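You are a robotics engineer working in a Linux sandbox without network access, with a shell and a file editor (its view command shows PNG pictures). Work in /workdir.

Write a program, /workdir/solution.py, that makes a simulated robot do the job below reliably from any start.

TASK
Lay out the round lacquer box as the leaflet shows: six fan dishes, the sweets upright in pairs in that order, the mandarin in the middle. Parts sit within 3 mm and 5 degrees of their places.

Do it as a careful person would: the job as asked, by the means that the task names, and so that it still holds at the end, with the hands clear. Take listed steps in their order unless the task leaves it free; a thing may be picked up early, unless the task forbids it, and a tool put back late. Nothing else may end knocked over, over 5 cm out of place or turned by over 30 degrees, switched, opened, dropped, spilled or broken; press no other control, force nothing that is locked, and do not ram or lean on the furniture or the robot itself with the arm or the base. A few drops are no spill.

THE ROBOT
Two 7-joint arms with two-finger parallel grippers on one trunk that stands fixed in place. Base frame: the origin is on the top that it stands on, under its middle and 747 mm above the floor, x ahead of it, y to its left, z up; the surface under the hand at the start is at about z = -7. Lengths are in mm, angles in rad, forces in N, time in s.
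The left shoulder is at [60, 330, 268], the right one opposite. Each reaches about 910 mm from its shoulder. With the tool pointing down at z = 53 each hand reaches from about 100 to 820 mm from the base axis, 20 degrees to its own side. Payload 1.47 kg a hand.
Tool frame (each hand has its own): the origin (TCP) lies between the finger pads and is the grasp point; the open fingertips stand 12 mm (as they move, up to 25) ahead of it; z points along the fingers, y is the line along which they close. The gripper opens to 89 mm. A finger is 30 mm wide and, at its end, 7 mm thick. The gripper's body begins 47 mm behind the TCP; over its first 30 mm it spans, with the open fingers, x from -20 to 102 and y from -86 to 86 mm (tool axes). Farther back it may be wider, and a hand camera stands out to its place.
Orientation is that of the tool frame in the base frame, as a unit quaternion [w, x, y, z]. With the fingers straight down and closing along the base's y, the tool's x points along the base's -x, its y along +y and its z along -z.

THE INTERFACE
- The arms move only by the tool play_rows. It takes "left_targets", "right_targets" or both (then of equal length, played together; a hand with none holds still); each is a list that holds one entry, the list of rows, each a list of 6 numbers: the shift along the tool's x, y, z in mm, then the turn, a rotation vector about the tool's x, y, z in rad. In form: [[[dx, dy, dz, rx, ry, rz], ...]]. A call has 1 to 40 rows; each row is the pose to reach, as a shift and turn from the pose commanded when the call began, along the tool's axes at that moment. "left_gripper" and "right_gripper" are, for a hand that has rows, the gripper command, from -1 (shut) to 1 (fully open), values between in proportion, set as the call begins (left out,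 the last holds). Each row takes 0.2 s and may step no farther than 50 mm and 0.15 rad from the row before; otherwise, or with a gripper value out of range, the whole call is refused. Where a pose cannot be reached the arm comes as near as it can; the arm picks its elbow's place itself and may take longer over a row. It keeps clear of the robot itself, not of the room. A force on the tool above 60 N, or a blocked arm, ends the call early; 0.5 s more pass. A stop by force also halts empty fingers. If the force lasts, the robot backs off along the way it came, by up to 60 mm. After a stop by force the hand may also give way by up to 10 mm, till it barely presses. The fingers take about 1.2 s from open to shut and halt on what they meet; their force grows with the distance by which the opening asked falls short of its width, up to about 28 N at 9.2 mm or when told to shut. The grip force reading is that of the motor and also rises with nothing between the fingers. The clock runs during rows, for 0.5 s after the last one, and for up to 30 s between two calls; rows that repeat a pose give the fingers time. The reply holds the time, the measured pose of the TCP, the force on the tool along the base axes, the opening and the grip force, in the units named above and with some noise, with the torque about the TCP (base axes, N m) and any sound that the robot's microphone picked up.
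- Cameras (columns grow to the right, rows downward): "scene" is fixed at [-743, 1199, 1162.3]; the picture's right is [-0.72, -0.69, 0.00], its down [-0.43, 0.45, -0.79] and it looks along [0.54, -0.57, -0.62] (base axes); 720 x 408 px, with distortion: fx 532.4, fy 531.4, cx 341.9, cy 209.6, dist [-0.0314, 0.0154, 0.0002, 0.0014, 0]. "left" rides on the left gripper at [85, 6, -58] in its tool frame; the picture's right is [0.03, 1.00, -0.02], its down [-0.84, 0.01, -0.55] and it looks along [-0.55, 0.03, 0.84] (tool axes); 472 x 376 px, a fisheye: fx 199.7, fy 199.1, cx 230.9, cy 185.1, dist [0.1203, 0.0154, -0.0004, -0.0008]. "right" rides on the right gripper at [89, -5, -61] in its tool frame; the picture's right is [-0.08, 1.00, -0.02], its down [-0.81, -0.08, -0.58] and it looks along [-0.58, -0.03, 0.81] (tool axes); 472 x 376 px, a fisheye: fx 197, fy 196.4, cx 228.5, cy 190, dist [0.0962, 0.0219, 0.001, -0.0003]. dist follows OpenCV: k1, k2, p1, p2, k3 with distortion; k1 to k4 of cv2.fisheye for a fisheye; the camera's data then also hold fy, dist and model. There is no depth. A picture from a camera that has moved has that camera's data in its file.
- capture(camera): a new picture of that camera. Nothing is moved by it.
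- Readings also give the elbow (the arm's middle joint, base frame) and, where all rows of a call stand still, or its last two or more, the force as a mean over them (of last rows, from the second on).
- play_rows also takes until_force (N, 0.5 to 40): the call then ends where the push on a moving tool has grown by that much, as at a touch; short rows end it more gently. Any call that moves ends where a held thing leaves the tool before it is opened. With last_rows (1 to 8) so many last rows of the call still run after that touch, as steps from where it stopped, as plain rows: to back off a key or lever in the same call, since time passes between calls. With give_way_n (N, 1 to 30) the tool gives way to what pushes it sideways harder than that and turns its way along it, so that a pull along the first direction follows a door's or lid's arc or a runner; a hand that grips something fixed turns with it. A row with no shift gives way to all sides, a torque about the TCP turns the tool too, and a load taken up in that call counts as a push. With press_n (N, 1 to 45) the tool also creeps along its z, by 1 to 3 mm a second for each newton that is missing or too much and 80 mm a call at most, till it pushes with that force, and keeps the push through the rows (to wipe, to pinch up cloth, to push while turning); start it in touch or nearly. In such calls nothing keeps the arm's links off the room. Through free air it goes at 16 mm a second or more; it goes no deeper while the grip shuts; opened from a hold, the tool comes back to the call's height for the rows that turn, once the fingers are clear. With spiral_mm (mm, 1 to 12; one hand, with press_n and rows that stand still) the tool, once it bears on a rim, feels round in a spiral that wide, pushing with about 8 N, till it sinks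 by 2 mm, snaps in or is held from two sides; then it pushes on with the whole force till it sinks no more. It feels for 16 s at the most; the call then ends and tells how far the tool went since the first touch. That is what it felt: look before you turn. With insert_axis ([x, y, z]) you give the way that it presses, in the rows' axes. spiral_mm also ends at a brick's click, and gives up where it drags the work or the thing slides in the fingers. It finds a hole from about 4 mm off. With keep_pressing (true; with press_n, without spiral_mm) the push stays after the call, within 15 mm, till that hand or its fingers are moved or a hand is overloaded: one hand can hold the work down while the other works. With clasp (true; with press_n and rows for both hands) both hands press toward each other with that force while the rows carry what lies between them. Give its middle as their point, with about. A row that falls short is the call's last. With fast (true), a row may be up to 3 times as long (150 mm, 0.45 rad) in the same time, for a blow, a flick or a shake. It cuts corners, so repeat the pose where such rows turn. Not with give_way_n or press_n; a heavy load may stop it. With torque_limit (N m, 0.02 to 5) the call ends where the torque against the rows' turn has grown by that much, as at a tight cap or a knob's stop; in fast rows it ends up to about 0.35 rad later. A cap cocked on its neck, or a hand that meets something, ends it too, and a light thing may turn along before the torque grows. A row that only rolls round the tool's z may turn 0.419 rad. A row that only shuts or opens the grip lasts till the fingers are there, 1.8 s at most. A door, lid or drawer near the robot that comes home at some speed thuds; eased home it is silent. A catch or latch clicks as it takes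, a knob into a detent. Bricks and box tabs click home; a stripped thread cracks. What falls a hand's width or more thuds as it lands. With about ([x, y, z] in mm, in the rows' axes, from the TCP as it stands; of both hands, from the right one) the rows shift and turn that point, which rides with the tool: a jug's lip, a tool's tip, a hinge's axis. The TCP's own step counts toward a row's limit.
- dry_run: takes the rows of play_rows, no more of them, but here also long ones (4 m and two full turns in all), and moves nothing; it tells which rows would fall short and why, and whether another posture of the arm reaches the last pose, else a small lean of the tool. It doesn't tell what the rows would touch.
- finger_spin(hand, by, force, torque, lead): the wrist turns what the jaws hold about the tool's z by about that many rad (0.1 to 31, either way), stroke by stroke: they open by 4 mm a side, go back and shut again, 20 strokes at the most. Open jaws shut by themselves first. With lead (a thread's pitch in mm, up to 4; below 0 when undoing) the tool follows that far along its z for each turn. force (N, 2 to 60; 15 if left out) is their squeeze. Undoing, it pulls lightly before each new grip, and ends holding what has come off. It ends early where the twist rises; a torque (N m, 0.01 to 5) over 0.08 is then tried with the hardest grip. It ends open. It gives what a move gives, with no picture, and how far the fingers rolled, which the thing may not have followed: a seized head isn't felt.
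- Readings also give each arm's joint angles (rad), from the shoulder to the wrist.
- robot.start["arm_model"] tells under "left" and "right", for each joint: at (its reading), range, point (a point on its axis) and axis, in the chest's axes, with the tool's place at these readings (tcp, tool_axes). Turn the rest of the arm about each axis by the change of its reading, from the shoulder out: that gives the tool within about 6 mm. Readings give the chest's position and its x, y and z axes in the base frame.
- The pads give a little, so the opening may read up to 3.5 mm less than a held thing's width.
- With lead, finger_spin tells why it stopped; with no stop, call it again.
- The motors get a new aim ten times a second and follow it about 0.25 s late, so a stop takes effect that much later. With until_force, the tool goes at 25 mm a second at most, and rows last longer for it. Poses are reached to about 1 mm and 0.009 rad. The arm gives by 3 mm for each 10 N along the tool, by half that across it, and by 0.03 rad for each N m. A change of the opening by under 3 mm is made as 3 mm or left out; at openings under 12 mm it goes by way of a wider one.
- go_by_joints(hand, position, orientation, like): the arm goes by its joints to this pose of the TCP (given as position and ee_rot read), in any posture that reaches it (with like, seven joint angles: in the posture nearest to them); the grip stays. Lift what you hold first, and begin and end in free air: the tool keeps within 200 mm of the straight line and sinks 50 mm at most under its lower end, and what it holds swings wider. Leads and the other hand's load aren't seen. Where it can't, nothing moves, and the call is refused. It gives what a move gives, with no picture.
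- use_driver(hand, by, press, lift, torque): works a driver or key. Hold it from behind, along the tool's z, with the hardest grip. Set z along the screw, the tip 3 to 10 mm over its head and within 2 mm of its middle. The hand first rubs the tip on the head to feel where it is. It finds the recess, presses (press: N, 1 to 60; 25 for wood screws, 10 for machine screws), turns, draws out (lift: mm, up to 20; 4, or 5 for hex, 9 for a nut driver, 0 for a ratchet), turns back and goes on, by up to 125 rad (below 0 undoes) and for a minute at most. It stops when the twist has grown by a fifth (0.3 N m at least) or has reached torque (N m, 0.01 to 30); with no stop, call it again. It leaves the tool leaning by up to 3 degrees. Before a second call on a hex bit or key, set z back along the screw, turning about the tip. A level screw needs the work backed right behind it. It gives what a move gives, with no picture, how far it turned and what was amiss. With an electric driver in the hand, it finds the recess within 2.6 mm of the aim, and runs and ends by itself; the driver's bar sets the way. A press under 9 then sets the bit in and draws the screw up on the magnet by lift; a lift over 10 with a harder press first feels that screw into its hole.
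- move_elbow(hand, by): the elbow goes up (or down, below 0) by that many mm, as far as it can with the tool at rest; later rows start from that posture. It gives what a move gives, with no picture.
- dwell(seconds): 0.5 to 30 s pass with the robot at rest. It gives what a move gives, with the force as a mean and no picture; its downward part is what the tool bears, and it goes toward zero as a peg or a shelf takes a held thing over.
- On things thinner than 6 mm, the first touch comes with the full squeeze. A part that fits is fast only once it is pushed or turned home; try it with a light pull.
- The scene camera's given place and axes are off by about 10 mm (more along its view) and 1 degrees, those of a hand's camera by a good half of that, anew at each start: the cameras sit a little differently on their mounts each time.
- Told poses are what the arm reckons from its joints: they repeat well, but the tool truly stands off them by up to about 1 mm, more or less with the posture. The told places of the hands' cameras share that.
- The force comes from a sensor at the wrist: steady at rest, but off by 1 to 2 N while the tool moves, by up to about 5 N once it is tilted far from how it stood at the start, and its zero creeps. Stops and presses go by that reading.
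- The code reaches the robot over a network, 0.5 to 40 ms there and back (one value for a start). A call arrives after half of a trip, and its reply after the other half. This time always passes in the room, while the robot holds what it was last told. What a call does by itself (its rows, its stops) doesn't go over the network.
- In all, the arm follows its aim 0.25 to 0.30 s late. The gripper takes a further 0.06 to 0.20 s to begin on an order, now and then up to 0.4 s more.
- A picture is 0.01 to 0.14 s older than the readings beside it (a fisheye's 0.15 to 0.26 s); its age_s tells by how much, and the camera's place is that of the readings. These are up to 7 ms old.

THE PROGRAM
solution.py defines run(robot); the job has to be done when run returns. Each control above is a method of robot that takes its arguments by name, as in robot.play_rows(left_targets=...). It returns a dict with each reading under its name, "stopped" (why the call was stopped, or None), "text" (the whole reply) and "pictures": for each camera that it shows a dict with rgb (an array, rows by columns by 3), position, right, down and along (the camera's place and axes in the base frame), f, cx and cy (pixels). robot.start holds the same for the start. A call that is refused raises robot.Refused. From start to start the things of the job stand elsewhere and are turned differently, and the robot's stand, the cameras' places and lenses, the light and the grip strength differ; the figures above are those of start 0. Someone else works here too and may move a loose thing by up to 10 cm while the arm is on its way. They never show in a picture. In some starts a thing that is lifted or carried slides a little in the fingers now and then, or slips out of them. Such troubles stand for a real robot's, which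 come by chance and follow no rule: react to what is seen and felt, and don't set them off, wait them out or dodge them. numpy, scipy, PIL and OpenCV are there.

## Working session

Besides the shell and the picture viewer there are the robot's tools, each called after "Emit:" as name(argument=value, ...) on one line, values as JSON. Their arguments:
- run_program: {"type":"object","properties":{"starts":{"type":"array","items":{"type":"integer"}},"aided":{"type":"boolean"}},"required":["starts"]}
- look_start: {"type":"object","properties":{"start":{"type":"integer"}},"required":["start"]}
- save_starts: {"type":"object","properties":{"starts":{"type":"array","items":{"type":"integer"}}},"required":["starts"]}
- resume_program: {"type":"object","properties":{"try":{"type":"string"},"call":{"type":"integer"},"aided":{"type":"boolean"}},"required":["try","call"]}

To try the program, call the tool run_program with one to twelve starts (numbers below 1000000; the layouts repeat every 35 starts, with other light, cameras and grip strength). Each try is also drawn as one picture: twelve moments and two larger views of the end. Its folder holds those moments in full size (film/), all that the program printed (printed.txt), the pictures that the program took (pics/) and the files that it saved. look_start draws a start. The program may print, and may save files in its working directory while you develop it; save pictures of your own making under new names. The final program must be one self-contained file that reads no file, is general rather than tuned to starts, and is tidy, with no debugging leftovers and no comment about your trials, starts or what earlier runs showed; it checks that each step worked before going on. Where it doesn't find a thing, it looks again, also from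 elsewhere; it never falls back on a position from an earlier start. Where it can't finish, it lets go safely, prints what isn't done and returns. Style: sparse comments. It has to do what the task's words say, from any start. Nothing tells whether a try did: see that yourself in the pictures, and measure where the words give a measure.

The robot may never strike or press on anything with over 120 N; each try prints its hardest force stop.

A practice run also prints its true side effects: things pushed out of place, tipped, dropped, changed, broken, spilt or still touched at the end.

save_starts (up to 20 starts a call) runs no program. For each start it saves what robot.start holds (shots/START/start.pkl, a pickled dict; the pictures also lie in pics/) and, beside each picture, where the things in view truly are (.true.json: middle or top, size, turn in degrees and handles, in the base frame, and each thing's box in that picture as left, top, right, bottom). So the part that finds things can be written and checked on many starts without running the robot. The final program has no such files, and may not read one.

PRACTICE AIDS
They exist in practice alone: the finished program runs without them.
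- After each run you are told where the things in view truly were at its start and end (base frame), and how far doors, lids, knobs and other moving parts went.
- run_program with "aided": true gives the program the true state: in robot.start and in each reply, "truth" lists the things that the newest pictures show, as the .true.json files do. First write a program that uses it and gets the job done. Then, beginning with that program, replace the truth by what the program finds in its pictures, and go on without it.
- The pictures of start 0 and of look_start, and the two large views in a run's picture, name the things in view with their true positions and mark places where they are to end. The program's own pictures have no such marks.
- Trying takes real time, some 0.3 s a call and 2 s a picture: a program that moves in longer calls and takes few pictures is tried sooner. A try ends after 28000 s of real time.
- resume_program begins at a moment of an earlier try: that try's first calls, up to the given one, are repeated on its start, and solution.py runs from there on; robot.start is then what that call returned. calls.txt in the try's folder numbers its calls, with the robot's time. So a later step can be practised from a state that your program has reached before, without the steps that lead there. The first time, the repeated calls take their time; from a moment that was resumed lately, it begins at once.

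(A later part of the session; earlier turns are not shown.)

```bash
cd /workdir && cat src/d_find.py src/f_scene.py
```

```text
CELL = 4.0
TABLE_LOW, TABLE_HIGH = np.array([-100.0, -1100.0]), np.array([800.0, 900.0])


def level_grid(height, low=TABLE_LOW, high=TABLE_HIGH, step=CELL):
    return lattice(np.arange(low[0], high[0], step), np.arange(low[1], high[1], step), [height])[:, :, 0]


def on_map(table_map, points):
    cells = np.moveaxis((points[..., :2] - TABLE_LOW) / CELL, -1, 0)
    return ndimage.map_coordinates(table_map, cells.reshape(2, -1), order=1).reshape(cells.shape[1:])


def blur(image, sigma):
    return cv2.GaussianBlur(image.astype(np.float32), (0, 0), sigma)


def patch(reach):
    steps = np.arange(-reach, reach + 1)
    return lattice(steps, steps, [0])[:, :, 0]


def mean_over(image, weights):
    return cv2.filter2D(image.astype(np.float32), -1, (weights / weights.sum()).astype(np.float32))


def summits(score, apart, least):
    """The cells at which a score peaks, best first."""
    tops = cv2.dilate(score, (span(patch(apart)) <= apart).astype(np.uint8))
    return sorted(map(tuple, np.argwhere((score == tops) & (score > least))), key=lambda cell: -score[cell])


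def find_box(views, scale=1.0):
    """Where the table shows a red rim with a red middle, or None."""
    grid = level_grid(0.7 * BOX_HEIGHT)
    red = weight = 0
    for view in views:
        trust = view.sees(grid) * view.steepness(grid) ** 6
        red, weight = red + trust * (view.sample(view.chroma, grid)[..., 0] > 0.7), weight + trust
    red, radius = red / (weight + 0.003), span(patch(40)) * CELL / scale
    score = mean_over(red, radius < 42) + mean_over(red, abs(radius - 113) < 5) - 2 * mean_over(red, abs(radius - 135) < 9)
    cells = summits(score, 30, 0.6)
    return grid[cells[0]] * [1, 1, 0] if cells else None


def box_spots(views, box, lines):
    """The places near its old one at which the lines of the box stand out most."""
    grid, votes = level_grid(0, box.at - 130, box.at + 130, 2.5), 0
    points, across, _ = posed_lines(*lines[:2], 0, box.yaw, box.scale)
    for view, (point, normal, tint) in product(views, list(zip(points, across, lines[2]))[::2]):
        left, middle, right = (view.sample(view.rgb, grid + point + k * normal) @ tint for k in (-4, 0, 4))
        votes = votes + np.clip(middle - np.maximum(left, right), 0, 15)
    return [grid[cell] for cell in summits(blur(votes, 0.7), 6, 0)[:3]]


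def wood_chroma(views, box):
    around = box.at + np.array([140, 160, 180, 200])[:, None, None] * box.scale * CIRCLE
    seen = np.concatenate([view.sample(view.chroma, around)[view.sees(around)] for view in views])[:, :2]
    stray = span(seen - np.median(seen, 0))
    return np.median(seen[stray <= np.median(stray)], 0)


def unlike_wood(difference):
    """Wood in the shade is darker and more yellow, which counts for little."""
    paler, pinker, lighter = np.moveaxis(turned(difference, -2.05), -1, 0)
    return np.hypot(np.maximum(paler, -paler / 3), pinker) + 0.2 * excess(lighter - 0.1) + excess(-0.6 - lighter)


def against_wood(view, grid):
    """The picture laid flat: its colour less that of the wood nearby, and how far to trust it."""
    trust = view.sees(grid) * excess(view.steepness(grid)) ** 6
    colour = view.colour(grid)
    coarse = blur(colour, 1)[::2, ::2]
    wood = coarse * [0, 0, 1]
    for _ in range(10):
        bare = ndimage.binary_erosion((trust[::2, ::2] > 0.002) & (unlike_wood(coarse - wood) < 0.065))[..., None]
        wood = blur(coarse * bare, 10) / (blur(bare, 10)[..., None] + [0.002, 0.002, 1e-5])
        wood = (blur(coarse * bare, 3) + 0.03 * wood) / (blur(bare, 3)[..., None] + 0.03)
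    return colour - cv2.resize(wood, colour.shape[1::-1]), trust


def wood_seen(views, grid):
    """Where each view shows wood, and where they do on the whole."""
    differences, trusts = zip(*(against_wood(view, grid) for view in views))
    woods = unlike_wood(np.array(differences)) < 0.11
    return woods, ((woods * trusts).sum(0) + 6e-5) / (sum(trusts) + 1e-4)


def largest_patch(mask):
    patches, _ = ndimage.label(ndimage.binary_opening(mask, span(patch(2)) <= 2))
    return patches == np.bincount(patches[patches > 0], minlength=2).argmax()


def find_tray(views, box):
    """The largest patch near the box that has wood along four square sides, or None."""
    grid = level_grid(TRAY_HEIGHT * box.scale)
    wood = wood_seen(views, grid)[1]
    wood[(span(grid - box.at) < BOX_RADIUS * box.scale + 4) | (stand_gap(grid * [1, 1, 0]) < 6)] = 0.6
    depth = CELL * ndimage.distance_transform_edt(~largest_patch(wood > 0.5))
    steps, best = np.arange(40.0, 230), (1.6, None)
    for cell in summits(blur(depth, 5) * (depth < 135) * (span(grid - box.at) < 550), 25, 55):
        for yaw in np.radians(np.arange(-45, 45, 0.75)):
            lines = turned(lattice(steps, np.arange(-72, 73, 6), [0])[:, :, 0], yaw + np.pi / 2 * np.arange(4)[:, None, None])
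            shares = on_map(wood, grid[cell] + lines).mean(2)
            edges = shares[:, 6:] - np.maximum.accumulate(shares, 1)[:, :-6]
            if edges.max(1).sum() > best[0] and edges.max(1).min() > 0.15:
                ahead, behind = steps[edges.argmax(1) + 3].reshape(2, 2)
                at = grid[cell] * [1, 1, 0] + turned(np.r_[ahead - behind, 0] / 2, yaw)
                best = edges.max(1).sum(), Tray(at, yaw, box.scale, (ahead + behind) / 2)
    return best[1]


def height_limit(ground):
    """How high things can be that hide the table: wide ones are boards that lean back, the others are small."""
    row = np.arange(len(ground))[:, None]
    front, back = np.maximum.accumulate(ground * row), np.logical_or.accumulate(ground[::-1])[::-1]
    hidden = ~ground & (front > 0)
    board = ndimage.binary_dilation(ndimage.binary_opening(hidden, np.ones((1, 50))), iterations=12, mask=hidden)
    radius = CELL * ndimage.maximum_filter(ndimage.distance_transform_edt(hidden & back), 13)
    return np.where(board, 12 + 1.9 * CELL * (row - front), np.clip(4.5 * radius - 10, 0, 115) * hidden)


class Room:
    """Distances from whatever else stands about. Space is free where a view sees table or set through it."""
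    STEP, TOP = 8.0, 296.0

    def __init__(self, views, covered):
        table = level_grid(0)
        (woods, wood), covered = wood_seen(views, table), covered(table, 12)
        ground = largest_patch((wood > 0.5) | covered)
        grid = level_grid(0, step=self.STEP)[:, :, None] + np.arange(0, self.TOP, self.STEP)[:, None] * UP
        taken = grid[..., 2] < on_map(height_limit(ground), grid)
        for view, wood in zip(views, woods):
            bare = (wood & ground | covered) & view.sees(table)
            behind = view.position + (grid - view.position) * view.position[2] / (view.position[2] - grid[..., 2:])
            taken &= on_map(bare.astype(np.float32), behind) < 0.8
        self.field = self.STEP * (ndimage.distance_transform_edt(~taken) - ndimage.distance_transform_edt(taken))

    def gap(self, points):
        cells = (points - np.r_[TABLE_LOW, 0]).reshape(-1, 3).T / self.STEP
        gap = ndimage.map_coordinates(self.field, cells, order=1, mode="nearest").reshape(points.shape[:-1])
        return np.maximum(gap, points[..., 2] - self.TOP)


def find_dishes(views, scale, covered, wanted):
    """Fan-shaped white patches with wood or known things all round them, where `wanted` holds; best first."""
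    grid = level_grid(0.6 * DISH_HEIGHT * scale)
    colours, trusts = map(np.array, zip(*(against_wood(view, grid) for view in views)))
    whites = np.clip((colours[..., 1] - colours[..., 0]) / 0.16, 0, 1) * (colours[..., 0] < 0.1)
    maps = np.array([np.where(colours[..., 2] > -0.45, whites, 0.2), np.clip(unlike_wood(colours) / 0.1 - 0.3, 0, 1)])
    white, other = ((maps * trusts ** 1.5).sum(1) + 1e-4) / ((trusts ** 1.5).sum(0) + 3e-4) * ~covered(grid)
    yaws, scores = np.radians(np.arange(0, 360, 6)), []
    for yaw in yaws:
        distance = dish_distance(turned(patch(24) * CELL / scale, -yaw))
        scores.append(mean_over(white, np.clip(-distance - 1, 0, 4)) - mean_over(other, np.clip(distance, 0, 4) * excess(26 - distance)))
    scores, dishes = np.dstack(scores), []
    for cell in summits(scores.max(2) * wanted(grid), 12, 0.4)[:8]:
        near = tuple(slice(max(index - 5, 0), index + 6) for index in cell)
        by_yaw, fits = scores[near].max((0, 1)), []
        for k in np.flatnonzero((by_yaw == ndimage.maximum_filter(by_yaw, 7, mode="wrap")) & (by_yaw > by_yaw.max() - 0.1)):
            guess = Thing("dish", grid[near].reshape(-1, 3)[scores[near][..., k].argmax()] * [1, 1, 0], scale, yaws[k])
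            dish, share = fit_dish(best_views(views, guess.at), guess, reaches=(9, 6, 4, 3))
            fits.append(replace(dish if share > 0.3 else guess, belief=by_yaw[k] + 0.3 * share))
        dishes.append(max(fits, key=lambda dish: dish.belief))
    return sorted(dishes, key=lambda dish: -dish.belief)


def rim_spots(views, scale, around, reach, known):
    """Places at which the bright lines of a rim suggest a further dish, which may lie on other things."""
    yaws, found = np.radians(np.arange(0, 360, 6)), []
    rims = [excess(3 - np.abs(dish_distance(turned(patch(34) * 2 / scale, -yaw)) + DISH_WALL / 2)) for yaw in yaws]
    for height in (0, 9, 18, 27):
        grid = level_grid(height + DISH_HEIGHT * scale, around - reach - 60, around + reach + 60, 2.0)
        lines = [cv2.morphologyEx(blur(view.sample(view.rgb, grid) @ CREAM, 0.6), cv2.MORPH_TOPHAT, np.ones((5, 5))) for view in views]
        seen = np.array([view.sees(grid) for view in views])
        lines = (np.clip(lines, 0, 12) * seen).sum(0) / np.maximum(seen.sum(0), 1)
        for dish in known:
            eye = views[0].position
            rim = eye + (grid - eye) * (eye - dish.middle)[2] / (eye - grid)[..., 2:]
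            lines = np.where(dish.distance(rim) < 3, np.minimum(lines, 3), lines)
        scores = np.dstack([mean_over(lines, rim) for rim in rims])
        found += [Thing("dish", grid[cell] - DISH_HEIGHT * scale * UP, scale, yaws[scores[cell].argmax()])
                  for cell in summits(scores.max(2) * (span(grid - around) < reach), 10, 4)[:3]]
    return found


def round_spots(views, shape, scale, low, high, wanted):
    """Places at which something of this shape's size stands out all round, best first."""
    grid = level_grid(scale * (shape.waist + 2), low, high, scale * shape.radius / 6)
    total = weight = 0
    for view in views:
        flat = blur(view.colour(grid) * [1, 1, 0.5], 1)
        sides = []
        for out in CIRCLE[::6, :2]:
            inner, outer = (np.roll(flat, np.round(k * out).astype(int), (0, 1)) for k in (3.6, 8))
            sides.append(np.linalg.norm(inner - outer, axis=-1))
        trust = ndimage.minimum_filter(view.sees(grid), 11) * view.steepness(grid) ** 6
        total, weight = total + trust * np.sort(sides, 0)[1:5].mean(0), weight + trust
    score = blur(total / (weight + 0.01), 1) * wanted(grid).astype(np.float32)
    return [grid[cell] * [1, 1, 0] for cell in summits(score, 9, 0.035)[:40]]


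def colours_of(views, thing):
    """The colour of a round thing and that of its background."""
    own, behind, weights = [], [], []
    for view in views:
        points, normals, _ = silhouette(thing, view)
        middle = thing.at + points.mean(0)
        inside = middle + np.array([0.2, 0.45, 0.65])[:, None, None] * (points - points.mean(0))
        inside, around = inside[view.sees(inside)], thing.at + points + 7 * normals
        around = view.colour(around[view.sees(around)]) if view.sees(around).sum() > 5 else None
        if len(inside) > 40 and around is not None:
            own.append(view.colour(inside).mean(0))
            behind.append(np.median(around[around[:, 2] >= np.median(around[:, 2])], 0))
            weights.append(view.worth(middle) + 1e-6)
    if not weights:
        return np.full((2, 3), 9.0)
    return np.average([own, behind], 1, weights)


def colour_misfit(views, thing, white):
    """How far, in tolerances, a thing's colour is from that of its kind; more so if another sweet's is much nearer."""
    (own, behind), (means, strays) = colours_of(views, thing), np.swapaxes(list(COLOURS.values()), 0, 1)
    if span(behind[:2] - white) > 0.1:
        behind, strays = np.r_[white, behind[2] + 0.15], strays * [1, 1, 1 if span(behind) < 0.3 else np.inf]
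    misfits = np.linalg.norm((np.maximum(own - behind, [-9, LEAST_BLUE, -9]) - means) / strays, axis=1)
    misfit = misfits[list(COLOURS).index(thing.kind)]
    return misfit + 3 * excess(misfit - misfits[:len(SWEETS)].min() - 1.7)


def contrast(views, thing):
    """The step in colour across a round thing's outline."""
    steps = [np.zeros((1, 3))]
    for view in views:
        points, normals, _ = silhouette(thing, view)
        inner, outer = thing.at + points - 2 * normals, thing.at + points + 2 * normals
        steps.append((view.colour(inner) - view.colour(outer))[view.sees(outer)])
    return np.linalg.norm(np.median(np.concatenate(steps), 0) * [1, 1, 0.4])


def find_rounds(views, kinds, scale, around, reach, floor, wanted, least=0.55):
    """For each spot that may be one of these kinds: the thing of each kind as it fits there."""
    shapes = {Thing(kind, around, scale).shape: kind for kind in kinds}
    found = []
    for spot in round_spots(views, next(iter(shapes)), scale, around[:2] - reach, around[:2] + reach, wanted):
        fits = {shape: fit_round(best_views(views, spot), Thing(kind, spot + floor(spot) * UP, scale))
                for shape, kind in shapes.items()}
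        if any(share > least and wanted(thing.at) for thing, share in fits.values()):
            fits = [fits[Thing(kind, spot, scale).shape] for kind in kinds]
            found.append([replace(thing, kind=kind, belief=share) for kind, (thing, share) in zip(kinds, fits)])
    return found


def unlikeness(views, thing, white):
    views = best_views(views, thing.at)
    faintness = excess(1 - contrast(views, thing) / MANDARIN_CONTRAST) if thing.shape is MANDARIN else 0
    return colour_misfit(views, thing, white) + 4 * (1 - thing.belief) + 3 * faintness


def name_rounds(views, found, white):
    """Share the kinds out among the spots, by colour and outline."""
    if not found:
        return []
    costs = np.array([[unlikeness(views, thing, white) for thing in fits] for fits in found])
    pairs = zip(*optimize.linear_sum_assignment(np.minimum(costs, 5)))
    return [found[spot][kind] for spot, kind in pairs if costs[spot, kind] < 5]




class Scene:
    """What is known of the table: the box, the parts of the set, and the room around them."""

    def __init__(self):
        self.box = self.tray = self.room = self.first_yaw = self.first_room = None
        self.white = np.array([-0.15, 0.2])
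        self.things = []

    def placed(self, key):
        return next((thing for thing in self.things if thing.place == key), None)

    def loose(self, kind):
        return [thing for thing in self.things if thing.kind == kind and thing.place is None]

    def dishes_in_box(self):
        return [thing for thing in self.things if thing.kind == "dish" and thing.place is not None]

    def unseen(self, kinds):
        """One entry for each part of these kinds whose whereabouts are not known."""
        known = [thing.kind for thing in self.things]
        return [kind for kind in kinds for _ in range(len(PLACES[kind]) - known.count(kind))]

    def parts(self, near, without=None, reach=190):
        return [thing for thing in self.things if thing is not without and span(thing.at - near) < reach]

    def bodies(self, near, without=None, reach=190):
        return [body for body in (self.box, self.tray) if body] + self.parts(near, without, reach)

    def tray_gap(self, points):
        return self.tray.level_gap(points) if self.tray else np.full(points.shape[:-1], 999.0)

    def set_gap(self, points, without=None):
        """Level distance from the box and the parts."""
        gap = span(points - self.box.at) - BOX_RADIUS * self.box.scale
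        for thing in self.things:
            if thing is not without:
                gap = np.minimum(gap, thing.distance(points * [1, 1, 0] + (thing.at[2] + 2) * UP))
        return gap

    def covered(self, points, margin=0.0):
        return np.min([self.set_gap(points), self.tray_gap(points), stand_gap(points * [1, 1, 0])], 0) < margin

    def in_box(self, at):
        return span(at - self.box.at) < BOX_RADIUS * self.box.scale

    def astray(self, thing):
        """Whether a part has to go to a free spot before it can be put in its place."""
        off_limits = self.tray_gap(thing.at) > 0 if thing.kind in SWEETS else self.in_box(thing.at)
        return thing.place is None and (off_limits or thing.tipped or thing.at[2] > self.floor(thing.at) + 1)

    def floor(self, at):
        """The height at which a round thing stands at this place."""
        height = TRAY_FLOOR if self.tray_gap(at) < 0 else 0.0
        if self.in_box(at):
            height = BOX_FLOOR + DISH_FLOOR * (span(at - self.box.at) > DISH_INNER * self.box.scale)
        return height * self.box.scale

    def target(self, key):
        """A part in its place. A sweet's place lies halfway between what the box and its dish say."""
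        target = self.box.place(key)
        dish = self.placed(key[:1]) if len(key) == 2 else None
        if dish:
            cell = self.box.place(key[:1])
            by_dish = dish.at + turned(target.at - cell.at, dish.yaw - cell.yaw)
            target.at[:2] = (target.at + by_dish)[:2] / 2
        return target

    def move_box(self, box):
        for thing in self.things:
            if self.in_box(thing.at):
                thing.at = box.at + turned(thing.at - self.box.at, box.yaw - self.box.yaw)
                thing.yaw += box.yaw - self.box.yaw
        self.box = box

    def track_box(self, views, held=()):
        """Fit the box anew; False if it is not about where it was."""
        dishes = [dish for dish in self.dishes_in_box() if dish.place not in [thing.place for thing in held]]
        lines, past = box_lines(self.box, dishes), self.parts(self.box.at) + list(held)
        box, share = fit_box(views, self.box, lines, past)
        if share < 0.85:
            box, share = best_fit([(box, share + 0.02)] + seek_box(views, self.box, lines, (-6, -3, 0, 3, 6), past))
        if share > 0.6:
            self.move_box(box)
        return share > 0.6

    def locate_box(self, views):
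        """Fit the box, also if it has been moved; its cells keep their numbers."""
        lines, fits = box_lines(self.box, self.dishes_in_box()), []
        for at in box_spots(views, self.box, lines):
            fits += seek_box(views, replace(self.box, at=at), lines, range(-24, 25, 4))
        box, share = best_fit(fits)
        if share > 0.5:
            self.move_box(box)
        return self.track_box(views)

    def track(self, views, thing):
        """Fit a part anew; False if it is not about where it was. Sightings of one that has stood still are averaged."""
        past = self.bodies(thing.at, thing, 130)
        if thing.tipped:
            return True
        if thing.kind == "dish":
            fitted, share = fit_dish(views, thing, past, (3, 2) if thing.place else (8, 5, 3, 2.5))
            found = share > 0.65
        else:
            fitted, share = fit_round(views, thing, past)
            least = MANDARIN_CONTRAST if thing.shape is MANDARIN else SWEET_CONTRAST
            found = share > 0.58 and contrast(views, fitted) > least and colour_misfit(views, fitted, self.white) < 6
        if found:
            thing.sightings = 1 + thing.sightings * (thing.place is not None and span(fitted.at - thing.at) < 2.5)
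            weight = 1 / min(thing.sightings, 4)
            thing.at, thing.yaw = thing.at + weight * (fitted.at - thing.at), thing.yaw + weight * (fitted.yaw - thing.yaw)
        return found

    def unsettle(self):
        for thing in self.things:
            thing.sightings = 0

    def in_rolling_range(self, points):
        """Whether a sweet can have got to these places; what stood there from the first is something else."""
        distance = np.minimum(span(points - self.box.at) - BOX_RADIUS, self.tray_gap(points))
        return (distance < 220) & (self.first_room.gap(points * [1, 1, 0]) > 0)

    def vacancy(self, kind, around, reach):
        """A test for the places around here at which there may be a further part of this kind."""
        known = [thing.at for thing in self.things if kind == "dish" or thing.kind != "dish"]

        def vacant(points):
            apart = np.min([span(points - at) for at in known] + [stand_gap(points + 20 * UP) + 15], 0)
            free = (span(points - around) < reach + 10) & (apart > 18)
            return free & (self.in_rolling_range(points) if kind in SWEETS else self.room.gap(points + 140 * UP) > 0)
        return vacant

    def detect(self, views, kinds, around, reach):
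        """Forget the loose parts of these kinds around a place, and find those that stand there afresh."""
        self.things = [thing for thing in self.things if thing.kind not in kinds or self.in_box(thing.at) or span(thing.at - around) > reach]
        scale, missing, vacant = self.box.scale, self.unseen(kinds), self.vacancy(kinds[0], around, reach)
        if "dish" in missing:
            self.things += find_dishes(views, scale, self.covered, vacant)[:len(missing)]
        elif missing:
            spots = find_rounds(views, missing, scale, around, reach + 40, self.floor, vacant)
            if len(missing) > 6 and len(spots) > 6:
                self.white = np.median([colours_of(views, fits[0])[1, :2] for fits in spots[:10]], 0)
            self.things += name_rounds(views, spots, self.white)

    def guesses(self, views, kind, around, reach):
        """What may be a missing part of this kind, however it lies; best first."""
        if kind == "dish":
            known = [thing for thing in self.things if thing.kind == kind]
            fits = [fit_dish(best_views(views, spot.at), spot, fallen=True) for spot in rim_spots(views, self.box.scale, around, reach, known)]
            return [dish for dish, share in sorted(fits, key=lambda fit: -fit[1]) if share > 0.65]
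        spots = find_rounds(views, [kind], self.box.scale, around, reach + 40, self.floor, self.vacancy(kind, around, reach), 0.2)
        costs = {thing: unlikeness(views, thing, self.white) for thing, in spots}
        return sorted((thing for thing in costs if costs[thing] < 7), key=costs.get)

    def confirm(self, views, guess, eye):
        """Fit a guess at any height on the line of sight to it, and keep it if it is what it seemed."""
        past, sight = self.bodies(guess.at, None, 130), (eye - guess.middle) / (eye - guess.middle)[2]
        guesses = [guess] + [replace(guess, at=guess.at + (height - guess.at[2]) * sight, up=UP) for height in range(0, 46, 5)]
        if guess.kind == "dish":
            thing, share = lie_of_dish(views, guesses[:8:2])
            if share > 0.6 and all(np.linalg.norm(thing.at - other.at) > 12 for other in self.things if other.kind == "dish"):
                self.adopt(thing, min(self.floor(thing.at), BOX_FLOOR * thing.scale), 0 if thing.tipped else 2.5)
            return
        thing, share = lie_of_round(views, guesses, past)
        floor, room = self.floor(thing.at), nearest_gap(past, thing.middle[None])[0]
        if share > 0.42 and room > 7 and thing.at[2] > floor - 3 and colour_misfit(views[:1], thing, self.white) < 4:
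            if thing.shape is BALL:
                thing = lie_of_ball(views, thing, past, thing.at[2] - floor - 1.3 * self.in_box(thing.at))
            elif thing.shape is COOKIE:
                thing = lie_of_cookie(views, thing, past, floor)
            self.adopt(thing, floor, 5.0)

    def adopt(self, thing, floor, doubt):
        """Take a part into the scene: on the floor if it is within doubt of that, and in a free place if it is near one."""
        if thing.lowest < floor + doubt:
            thing.at[2] += floor - thing.lowest
            misses = {key: span(self.target(key).at - thing.at) for key in PLACES[thing.kind] if not self.placed(key)}
            thing.place = min((key for key in misses if misses[key] < 28 and not thing.tipped), key=misses.get, default=None)
        self.things.append(thing)
```

```bash
cd /workdir && cat src/g_plan.py
```

```text
TILTS, BACK_TILTS = (0.0, 0.2, 0.35, 0.5, 0.65, 0.85), (-0.3, -0.45)
ROLLING_TILTS = (-0.45, -0.25, 0.0, 0.3, 0.6, 0.85, 1.05)
HOVER, CARRY = 60.0, 47.0
COST_LIMIT = 14.0
CRAMPED, VERY_CRAMPED = 3.0, 9.0


@dataclass(frozen=True, eq=False)
class Grasp:
    """How a part sits in the hand: its foot from the TCP and its yaw, both against the tool's yaw."""
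    tilt: float
    offset: np.ndarray
    turn: float
    width: float
    tight: float
    loose: float
    cost: float

    def poses(self, hand, at, yaws):
        return hand.poses(at - turned(self.offset, yaws), yaws, self.tilt)

    def held(self, thing, tcp, yaw):
        return replace(thing, at=tcp + turned(self.offset, yaw), yaw=yaw + self.turn)


@dataclass(eq=False)
class Move:
    cost: float
    hand: Hand
    thing: Thing
    grasp: Grasp
    opening: float
    pick: np.ndarray
    target: Thing
    put: np.ndarray
    is_push: bool = False
    rolled: Grasp = None

    def end_near(self, pose):
        return min(self.pick, self.put, key=lambda end: span(end - pose))


def tilt_cost(tilt):
    return 2 * tilt + 10 * excess(tilt - 0.6)


def round_grasps(thing, to_box):
    """Sweets are held near one end of the pads, which keeps the fingers off the side wall of their dish.

    On the way to a free spot they may also be held by the pads' corners, which then stay above the rim of the tray.
    """
    shape, scale = thing.shape, thing.scale
    width = shape.width * scale
    tight, loose = width - shape.squeeze, width + (8 if shape is MANDARIN else 1.3)
    for tilt in TILTS:
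        for along in (0,) if shape is MANDARIN and tilt < 0.3 else (-9,) if tilt else (-8, 8):
            edge, rib = np.array([[along, 0, 0], [-RIB_HALF, 0, -RIB_START]] + tip_ahead(tight) * UP) @ tool_axes(0, tilt).T
            height = shape.grip_height * scale
            if shape is not MANDARIN:
                height = min(height, (DISH_HEIGHT - DISH_FLOOR) * scale - rib[2] + edge[2])
            yield Grasp(tilt, edge - height * UP, 0.0, width, tight, loose, tilt_cost(tilt))
        if tilt and shape is not MANDARIN and not to_box:
            corner = tool_axes(0, tilt) @ [-PLATE_HALF, 0, tip_ahead(tight)]
            offset = corner - [1.2 / np.tan(2 * tilt), 0, (TRAY_HEIGHT - TRAY_FLOOR) * scale + 0.3]
            yield Grasp(tilt, offset, 0.0, width, tight, loose, tilt_cost(tilt) + 1)


def push_grasps(ball):
    """A ball against one pad, which stays above the rim of the dish."""
    width = BALL_AT_RIM * ball.scale
    for tilt, opening, side in product(TILTS, (width + 8, 70 * ball.scale, FULLY_OPEN), (-1, 1)):
        for along in (-11.5,) if tilt else (-8, 0, 8):
            points = [[along, side * (opening - width) / 2, 0], [-PLATE_HALF, 0, 0]] + tip_ahead(opening) * UP
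            middle, low = points @ tool_axes(0, tilt).T
            offset = np.r_[middle[:2], low[2] - 0.5 - (DISH_HEIGHT - DISH_FLOOR) * ball.scale]
            yield Grasp(tilt, offset, -side * np.pi / 2, opening, opening, opening, tilt_cost(tilt) + abs(along) / 30)


def drag_grasps(cookie, opening=13.0):
    """A cookie under the fingertips, which press on it lightly."""
    for tilt, turn in product(TILTS, np.radians(np.arange(0, 360, 30))):
        touch = tool_axes(0, tilt) @ [-PLATE_HALF if tilt else 0, 0, tip_ahead(opening)]
        yield Grasp(tilt, touch - (COOKIE.height * cookie.scale - 1.7) * UP, turn, opening, opening, opening, tilt_cost(tilt))


def tip_grasps(sweet, along, depth, tilts, width=None):
    """A fallen sweet at the very tips, which reach to `depth` below its middle; it stays there as the hand leans."""
    width = width or np.sqrt((sweet.shape.width * sweet.scale) ** 2 - 4 * min(depth, 0) ** 2)
    tight = width - sweet.shape.squeeze - (0.4 if depth > 0 else 0.7)
    return [Grasp(tilt, tool_axes(0, tilt) @ [along, 0, tip_ahead(tight) - depth] + sweet.at - sweet.middle, 0.0,
                  width, tight, width + 8, excess(-depth) / 3) for tilt in tilts]


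def fallen_holds(sweet):
    """Yaws with their grasps: about its middle, or else by what stands above the rim of a dish."""
    yaws = bearing(sweet.up) + np.radians(np.arange(0, 360, 15))
    slant, is_ball = np.abs(unit(yaws + np.pi / 2) @ sweet.up), sweet.shape is BALL
    for along, depth in product((-8, 4), (2, -3)):
        yield yaws[slant < (0.72 if is_ball else 0.4)], tip_grasps(sweet, along, depth, ROLLING_TILTS)
    depth = np.clip(sweet.middle[2] - (BOX_FLOOR + DISH_HEIGHT) * sweet.scale - 0.8, -8, 2)
    for along in (-11, 11):
        if is_ball:
            yield yaws[slant < 0.72], tip_grasps(sweet, along, depth, [0.0])
        elif slant.max() > 0.9:
            yield yaws[slant > 0.99 * slant.max()], tip_grasps(sweet, along / 2, depth - 1, [0.0], COOKIE.height * sweet.scale + 1)


def dish_grasps(dish, to_box):
    """Across the dish, or else by one wall; on the way to the box, only by what will stand above it."""
    scale, deep = dish.scale, 9.0 if to_box else 13.0
    holds = [([-1.1, 0, DISH_HEIGHT], 0.0, 60.7, deep, 0.0)]
    holds += [(RIM_POINTS[k], bearing(RIM_NORMALS[k]), 5.0, depth, 3.5 if to_box else 2.0)
              for k, depth in ((7, deep), (15, deep), (23, deep), (54, 12.0), (73, 12.0))]
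    for (point, closing, width, depth, cost), tilt in product(holds, TILTS if to_box else TILTS + BACK_TILTS):
        slope, way = max(np.tan(abs(tilt)), 1e-6), np.copysign(1, tilt)
        to_middle = (scale * depth * slope - min(30 * np.cos(tilt), scale * depth / slope)) / 2
        on_rim = tool_axes(0, tilt) @ [-way * PLATE_HALF, 0, tip_ahead(scale * width - 2)] + [way * to_middle, 0, scale * depth]
        point = dish.tip(dish.at + scale * turned(point, dish.yaw)) - dish.at
        for turn in (np.pi / 2 - closing, -np.pi / 2 - closing):
            yield Grasp(tilt, on_rim - turned(point, turn - dish.yaw), turn, scale * width, scale * width - 10,
                        scale * width + 7, cost + 3 * abs(tilt) + 15 * excess(slope - depth / 30))


def shortfall(gaps, wanted, leeway):
    return (excess(wanted - gaps.min(-1)) / leeway) ** 2


def stretch(hand, at):
    """How far a place is outside the ring in which a hand can take any roll."""
    return excess(np.abs(span(at - hand.base) - 440) - 190) / 15


def finger_points(opening):
    return np.concatenate(gripper_parts(opening)[:2])


def cheapest(moves):
    return min((move.cost for move in moves), default=np.inf)


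def dearer(moves, by):
    return [replace(move, cost=move.cost + by) for move in moves]


class Planner:
    """Chooses hand, grasp, place and route by one cost: strain on the arm and nearness to anything."""

    def __init__(self, scene, hands):
        self.scene, self.hands = scene, hands
        self.failed = []
        self.cramp_limit = VERY_CRAMPED

    def risk(self, hand, poses, opening, bodies=()):
        bulk = hand.carried(poses, hand_bulk(opening))
        return (hand.strain(poses) + shortfall(stand_gap(bulk, hand.side), 16, 6) + shortfall(bulk[..., 2], 25, 4)
                + shortfall(nearest_gap(bodies, bulk, 10.0), 10, 3) + shortfall(self.scene.room.gap(bulk), 20, 9))

    def finger_risk(self, hand, poses, opening, bodies, wanted, leeway):
        fingers = hand.carried(poses, finger_points(opening))
        gaps = np.minimum(nearest_gap(bodies, fingers, wanted), stand_gap(fingers))
        return shortfall(gaps, wanted, leeway) + shortfall(gaps, 0, 0.25) + shortfall(span(fingers - hand.base), 88, 4)

    @staticmethod
    def misgiving(hand, poses, failed, breadth=1.0):
        """A cost for poses like those that have already failed."""
        return sum(weight * np.exp(-(((poses - pose) / [20, 20, 60, 0.3, 0.1] / breadth) ** 2).sum(-1))
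                   for other, pose, weight in failed if other is hand)

    def route(self, hand, start, goal, opening, level, load=None, without=None):
        """Waypoints to a goal, at least as high as `level`, turning where there is room to."""
        a, b = hand.to_polar(start), hand.to_polar(goal)
        routes = []
        for lift in (0, 35, 80, 160, 230):
            up, over = (at_height(end, max(end[2], min(level + lift, HIGH))) for end in (a, b))
            routes.append([up, up, over, over])
            for share in (0.0, 0.5, 1.0):
                radius, azimuth = a[:2] + share * (b[:2] - a[:2])
                for via, lean in product((np.clip(radius, 280, 560), 260, 380, 500), (1, 0) if max(a[4], b[4]) > 0.4 else (1,)):
                    routes.append([up, *(np.r_[via, azimuth, end[2:4], lean * end[4]] for end in (up, over)), over])
        routes = hand.from_polar(np.array([[a, *route, b] for route in routes]))
        points = finger_points(opening)[::8] if load is None else load
        bodies = self.scene.bodies(start[:3], without, 2000)
        lengths = hand.effort(routes[:, :-1], routes[:, 1:]).sum(1) / 20
        lengths += excess(routes[:, 1, 2] - level) / (300 if load is None else 80)

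        def risk(poses):
            low = hand.carried(poses, points)
            gaps = np.minimum(nearest_gap(bodies, low, 5.0), stand_gap(low, hand.side) - 5)
            return self.risk(hand, poses, opening) + shortfall(gaps, 5, 1.5) + shortfall(self.scene.room.gap(low), 10, 6)

        at_ends = risk(np.array([start, goal]))
        best, choice = np.inf, 0
        for index in np.argsort(lengths, kind="stable"):
            if lengths[index] < best:
                poses = hand.between(routes[index, :-1], routes[index, 1:], np.linspace(0, 1, 13)[1:]).reshape(-1, 5)
                excused = [cost * (span(poses - end) < 25) for cost, end in zip(at_ends, (start, goal))]
                cost = lengths[index] + excess(risk(poses) - np.maximum(*excused)).max()
                best, choice = min((best, choice), (cost, index))
        return list(routes[choice, 1:])

    def carry_route(self, hand, thing, grasp, start, put):
        level = max(CARRY * thing.scale, thing.at[2] + 15) + 15 * thing.tipped - grasp.offset[2]
        outline = RIM_POINTS[::3] * [1, 1, 0] if thing.kind == "dish" else thing.shape.radius * CIRCLE[::6]
        load = (grasp.offset + thing.scale * turned(outline, grasp.turn)) @ tool_axes(0, grasp.tilt)
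        start = at_height(start, max(level, start[2]))
        return [start] + self.route(hand, start, at_height(put, level), grasp.width, level, load, thing)

    def stands(self, hand, ideal):
        """Poses beside some ideal ones from which to take a picture, and their costs."""
        shifts = np.concatenate([np.zeros((1, 3))] + [reach * CIRCLE[::9] for reach in (35, 80, 140, 210)])
        poses = ideal[:, None] + np.pad(shifts, ((0, 0), (0, 2)))
        costs = self.risk(hand, poses, FULLY_OPEN) + stretch(hand, poses[..., :3]) / 4 + span(shifts) / 60
        costs += shortfall(self.scene.room.gap(hand.carried(poses, lattice([-15, 15], [-50, 0, 50], [20]).reshape(-1, 3))), 10, 6)
        return poses.reshape(-1, 5), costs.ravel()

    def viewpoints(self, hand, at, height, turn):
        """Poses from which the hand's camera looks down on a place, past the fingers, and their costs."""
        yaws = turn + np.linspace(0, 2 * np.pi, 12, endpoint=False)
        ideal = hand.poses(at * [1, 1, 0] + height * UP - tool_axes(yaws, 0.3) @ hand.mount[0], yaws, 0.3)
        poses, costs = self.stands(hand, ideal)
        sights = normalised(at - hand.carried(poses, hand.mount[0][None])[:, 0])
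        low_in_picture = (sights * (hand.frame(poses) @ hand.mount[1][:, 1])).sum(1)
        return poses, costs + (excess(low_in_picture + 0.1) / 0.06) ** 2

    def picks(self, hand, thing, grasp, yaws):
        """The poses at which a part can be taken, with the best opening for each and its cost."""
        poses, bodies = grasp.poses(hand, thing.at, yaws), self.scene.bodies(thing.at, thing)
        openings = grasp.width + np.array([14, 8, 3])
        costs = np.array([self.finger_risk(hand, poses, opening, bodies, wanted, 1.2) + cost
                          for opening, wanted, cost in zip(openings, (3.0, 2.5, 0.5), (0, 0.4, 4))])
        cost = (costs.min(0) + self.finger_risk(hand, poses, grasp.width, bodies, 0.0, 1.0)
                + self.risk(hand, poses, openings[0], bodies) + self.misgiving(hand, poses, self.failed))
        return poses, openings[costs.argmin(0)], cost

    def puts(self, hand, thing, grasp, target):
        """The poses at which a part can be let go, and their costs."""
        bodies = self.scene.bodies(target.at, thing)
        if target.place and thing.kind != "dish":
            flips = [0, np.pi] if grasp.tilt else [np.pi * (grasp.offset[0] < 0)]
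            flip, askew, inward, aside = lattice(flips, np.radians(np.arange(-16, 17, 4)), np.arange(0.5, 3.1, 0.5),
                                                 [0.4, 1.2]).reshape(-1, 4).T
            to_wall = target.yaw + target.place[1] * np.pi / 2
            at = target.at - inward[:, None] * unit(target.yaw) - aside[:, None] * unit(to_wall)
            poses = grasp.poses(hand, at, to_wall + askew + flip)
            rib = tool_axes(0, grasp.tilt)[2] @ [-RIB_HALF, 0, tip_ahead(grasp.tight) - RIB_START]
            poses = at_height(poses, target.at[2] + (DISH_HEIGHT - DISH_FLOOR) * thing.scale - rib)
            cost = (self.finger_risk(hand, raised(poses, 2.5), grasp.tight, bodies, 2.5, 1.0) + 0.1 * inward ** 2
                    + self.finger_risk(hand, raised(poses, 1.5), grasp.loose, bodies, 1.0, 1.0) + 0.3 * aside ** 2)
        else:
            yaws = np.array([target.yaw - grasp.turn]) if target.place else np.radians(np.arange(0, 360, 30))
            poses = grasp.poses(hand, target.at, yaws)
            cost = self.finger_risk(hand, poses, grasp.loose, bodies, 1.0, 0.8)
        return poses, cost + self.risk(hand, poses, grasp.loose, bodies) + self.misgiving(hand, poses, self.failed)

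    def push_poses(self, hand, sweet, grasp, target, yaws):
        """Where pushes begin and end, and how far from its target each leaves the sweet."""
        ways = unit(yaws + grasp.turn)
        ends = sweet.at + excess(ways @ (target.at - sweet.at))[..., None] * ways
        starts = sweet.at - (2.0 if grasp.width > sweet.extent else 0.6) * ways
        return grasp.poses(hand, starts, yaws), grasp.poses(hand, ends, yaws), span(ends - target.at)

    def pushes(self, sweet, target):
        """Ways to slide a sweet nearer to a place."""
        moves, bodies, error = [], self.scene.bodies(sweet.at, sweet, 150), target.at - sweet.at
        is_flat = sweet.shape is COOKIE and span(sweet.up) < 0.3
        for hand, grasp in product(self.hands, drag_grasps(sweet) if is_flat else push_grasps(sweet)):
            yaws = bearing(error) - grasp.turn + np.radians(np.arange(-56, 57, 7))
            starts, ends, rests = self.push_poses(hand, sweet, grasp, target, yaws)
            useful = (rests < span(error) - 0.4) & (hand.strain(starts) < COST_LIMIT)
            if useful.any():
                starts, ends = starts[useful], ends[useful]
                costs = (grasp.cost + 5 * rests[useful] / span(error) + self.risk(hand, starts, grasp.loose, bodies)
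                         + self.misgiving(hand, starts, self.failed) + hand.effort(hand.pose, starts) / 40)
                for poses, leeway in ((starts, 0.8), (ends, 1.2)):
                    costs += self.finger_risk(hand, raised(poses, 1.5), grasp.loose, bodies, 2.0, leeway)
                moves += [Move(cost, hand, sweet, grasp, grasp.loose, start, target, end, True)
                          for cost, start, end in zip(costs, starts, ends) if cost < COST_LIMIT]
        return moves

    def cramp(self, at):
        """How awkward a place is for both hands."""
        nearest = min(span(at - hand.base) for hand in self.hands)
        return min(stretch(hand, at) for hand in self.hands) + excess(200 - nearest) / 10

    def handy_turn(self, keys):
        """The turn of the box that brings the first of these places to hand, and the next ones if it can."""
        box = self.scene.box

        def cost(turn):
            cramps = np.array([self.cramp(replace(box, yaw=box.yaw + turn).place(key).at) for key in keys])
            later = np.minimum(cramps / self.cramp_limit, 1) @ 0.7 ** np.arange(len(keys))
            return 2 * cramps[0] + 3 * later + 0.4 * (abs(turn) + abs(box.yaw + turn - self.scene.first_yaw))

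        return min(np.radians([k for k in range(-120, 121, 15) if abs(k) > 15]), key=cost)

    def arc(self, hand, dish, grasp, turn):
        """The poses by which a dish takes the box round with it."""
        box, turns = self.scene.box, np.linspace(0, turn, int(abs(turn) / 0.3) + 2)
        way = grasp.poses(hand, box.at + turned(dish.at - box.at, turns), dish.yaw + turns - grasp.turn)
        way[:, 3] = np.unwrap(way[:, 3])
        return way

    def box_turns(self, turn):
        """Ways to turn the box where it stands, with a dish for a handle, by preference an empty one."""
        scene, moves = self.scene, []
        for hand, dish in product(self.hands, scene.dishes_in_box()):
            for grasp in (grasp for grasp in dish_grasps(dish, True) if grasp.width > 20):
                way = self.arc(hand, dish, grasp, turn)
                _, (opening,), (cost,) = self.picks(hand, dish, grasp, np.array([dish.yaw - grasp.turn]))
                cost += (self.risk(hand, way, opening) + self.misgiving(hand, way, self.failed))[1:].max()
                cost += grasp.cost + len(scene.parts(dish.at, dish, 35))
                moves.append(Move(cost, hand, dish, grasp, opening, way[0], replace(dish, yaw=dish.yaw + turn), way[-1], True))
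        return [move for move in moves if move.cost < COST_LIMIT]

    def spare_places(self, thing, targets):
        """Free spots, on the table or for a sweet on the tray, from where some hand can go on to the box."""
        scene, spots = self.scene, level_grid(0, step=12).reshape(-1, 3)
        room = {"dish": 75, "mandarin": 50}.get(thing.kind, 30)
        if thing.kind in SWEETS:
            gaps = np.where(scene.tray_gap(spots) < -30, scene.set_gap(spots, thing), 0)
        else:
            gaps = np.min([scene.set_gap(spots, thing), scene.tray_gap(spots), stand_gap(spots), scene.room.gap(spots)], 0)

        onward = np.min([stretch(hand, spots) + min(stretch(hand, target.at) for target in targets)
                         for hand in self.hands], 0)
        costs = onward + excess(room - gaps) + span(spots - thing.at) / 200 + 99 * (span(spots - thing.at) < 25)
        places = []
        while len(places) < 5 and gaps[costs.argmin()] > room - 6:
            spot = spots[costs.argmin()]
            places.append(replace(thing, at=spot + scene.floor(spot) * UP, place=None, up=UP))
            costs[span(spots - spot) < 50] = np.inf
        return places

    def moves(self, things, targets):
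        """Ways to bring one of the parts to one of the targets."""
        moves = []
        for hand, thing in product(self.hands, things):
            is_dish = thing.kind == "dish"
            for grasp in (dish_grasps if is_dish else round_grasps)(thing, targets[0].place):
                yaws = np.array([thing.yaw - grasp.turn]) if is_dish else np.radians(np.arange(0, 360, 7.5))
                yaws = yaws[hand.strain(grasp.poses(hand, thing.at, yaws)) < COST_LIMIT]
                if not len(yaws) or grasp.cost > COST_LIMIT:
                    continue
                picks, openings, pick_costs = self.picks(hand, thing, grasp, yaws)
                pick_costs += grasp.cost + hand.effort(hand.pose, picks) / 150 + span(thing.at - hand.base) / 1500
                for target in targets if pick_costs.min() < COST_LIMIT else []:
                    puts, put_costs = self.puts(hand, thing, grasp, target)
                    costs = pick_costs[:, None] + put_costs + hand.effort(picks[:, None], puts) / 80
                    moves += [Move(costs[k].min(), hand, thing, grasp, openings[k], picks[k], target, puts[costs[k].argmin()])
                              for k in np.argsort(costs.min(1))[:8]]
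        return [move for move in moves if move.cost < COST_LIMIT]

    def plan(self, things, targets):
        """Moves to a target and, where these are all awkward, to a handier spot first."""
        moves = self.moves(things, targets)
        for thing in things if cheapest(moves) > 5 else []:
            for spare in self.spare_places(thing, targets):
                onward = self.moves([spare], targets)
                moves += dearer(self.moves([thing], [spare]), cheapest(onward) + 1) if onward else []
        return moves

    def rolls(self, sweet, places):
        """Ways to set a tipped sweet down more upright, by leaning the hand that holds it."""
        moves, unavoidable = [], max(np.arccos(sweet.up[2]) - 1.5, 0.15)
        for hand, (yaws, grasps) in product(self.hands, fallen_holds(sweet)):
            ends = [min(((place, *put) for place in places for put in zip(*self.puts(hand, sweet, grasp, place))), key=lambda end: end[2])
                    for grasp in grasps]
            for grasp in grasps:
                picks, openings, pick_costs = self.picks(hand, sweet, grasp, yaws)
                pick_costs += shortfall(hand.carried(picks, finger_points(grasp.tight))[..., 2], self.scene.floor(sweet.at), 0.3)
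                for rolled, (place, put, cost) in zip(grasps, ends):
                    lean = excess(np.arccos(0.999 * sweet.up @ hand.frame(picks) @ tool_axes(0, rolled.tilt)[2]) - unavoidable)
                    costs = grasp.cost + pick_costs + cost + np.minimum(8 * lean, 4 + lean)
                    moves += [Move(costs[k], hand, sweet, grasp, openings[k], picks[k], place, put, rolled=rolled)
                              for k in np.argsort(costs)[:2] if costs[k] < COST_LIMIT]
        return moves

    def removals(self, thing):
        """Ways to bring a part to a free spot, however it lies."""
        places, is_sweet = self.spare_places(thing, [self.scene.box]), thing.kind in SWEETS
        moves = self.moves([thing], places) if places and not (is_sweet and thing.tipped) else []
        return moves + (dearer(self.rolls(thing, places), 3 * bool(moves)) if places and is_sweet and cheapest(moves) > 3 else [])

    def rescues(self, thing):
        """Ways to remove a fallen part, or else to slide it clear or to remove the sweets that hem it in."""
        scene, moves = self.scene, self.removals(thing)
        tries = sum(span(pose[:3] - thing.at) < 45 for _, pose, _ in self.failed)
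        beside = [other for other in scene.parts(thing.at, thing, 45) if other.kind in SWEETS]
        if thing.kind == "dish":
            return sum((self.removals(other) for other in beside if other.at[2] > thing.at[2] - 4), []) or moves
        if thing.kind in SWEETS and cheapest(moves) + 2 * tries > 8:
            spots = thing.middle + 7 * CIRCLE
            clearer = spots[nearest_gap(scene.bodies(thing.at, thing), spots).argmax()]
            moves = dearer(moves + dearer(self.pushes(thing, replace(thing, at=clearer)), 2 if tries % 2 else 8), 2 * tries)
            moves += dearer(sum(map(self.removals, beside), []), 11)
        return moves

    def approach(self, hand, goal):
        return self.route(hand, hand.pose, goal, hand.opening, min(goal[2], 90)) if self.scene.room else [goal]

    def whole_way(self, move):
        carry = [] if move.is_push else self.carry_route(move.hand, move.thing, move.grasp, move.pick, move.put)
        return self.approach(move.hand, raised(move.pick, HOVER)) + [move.pick] + carry + [move.put]
```

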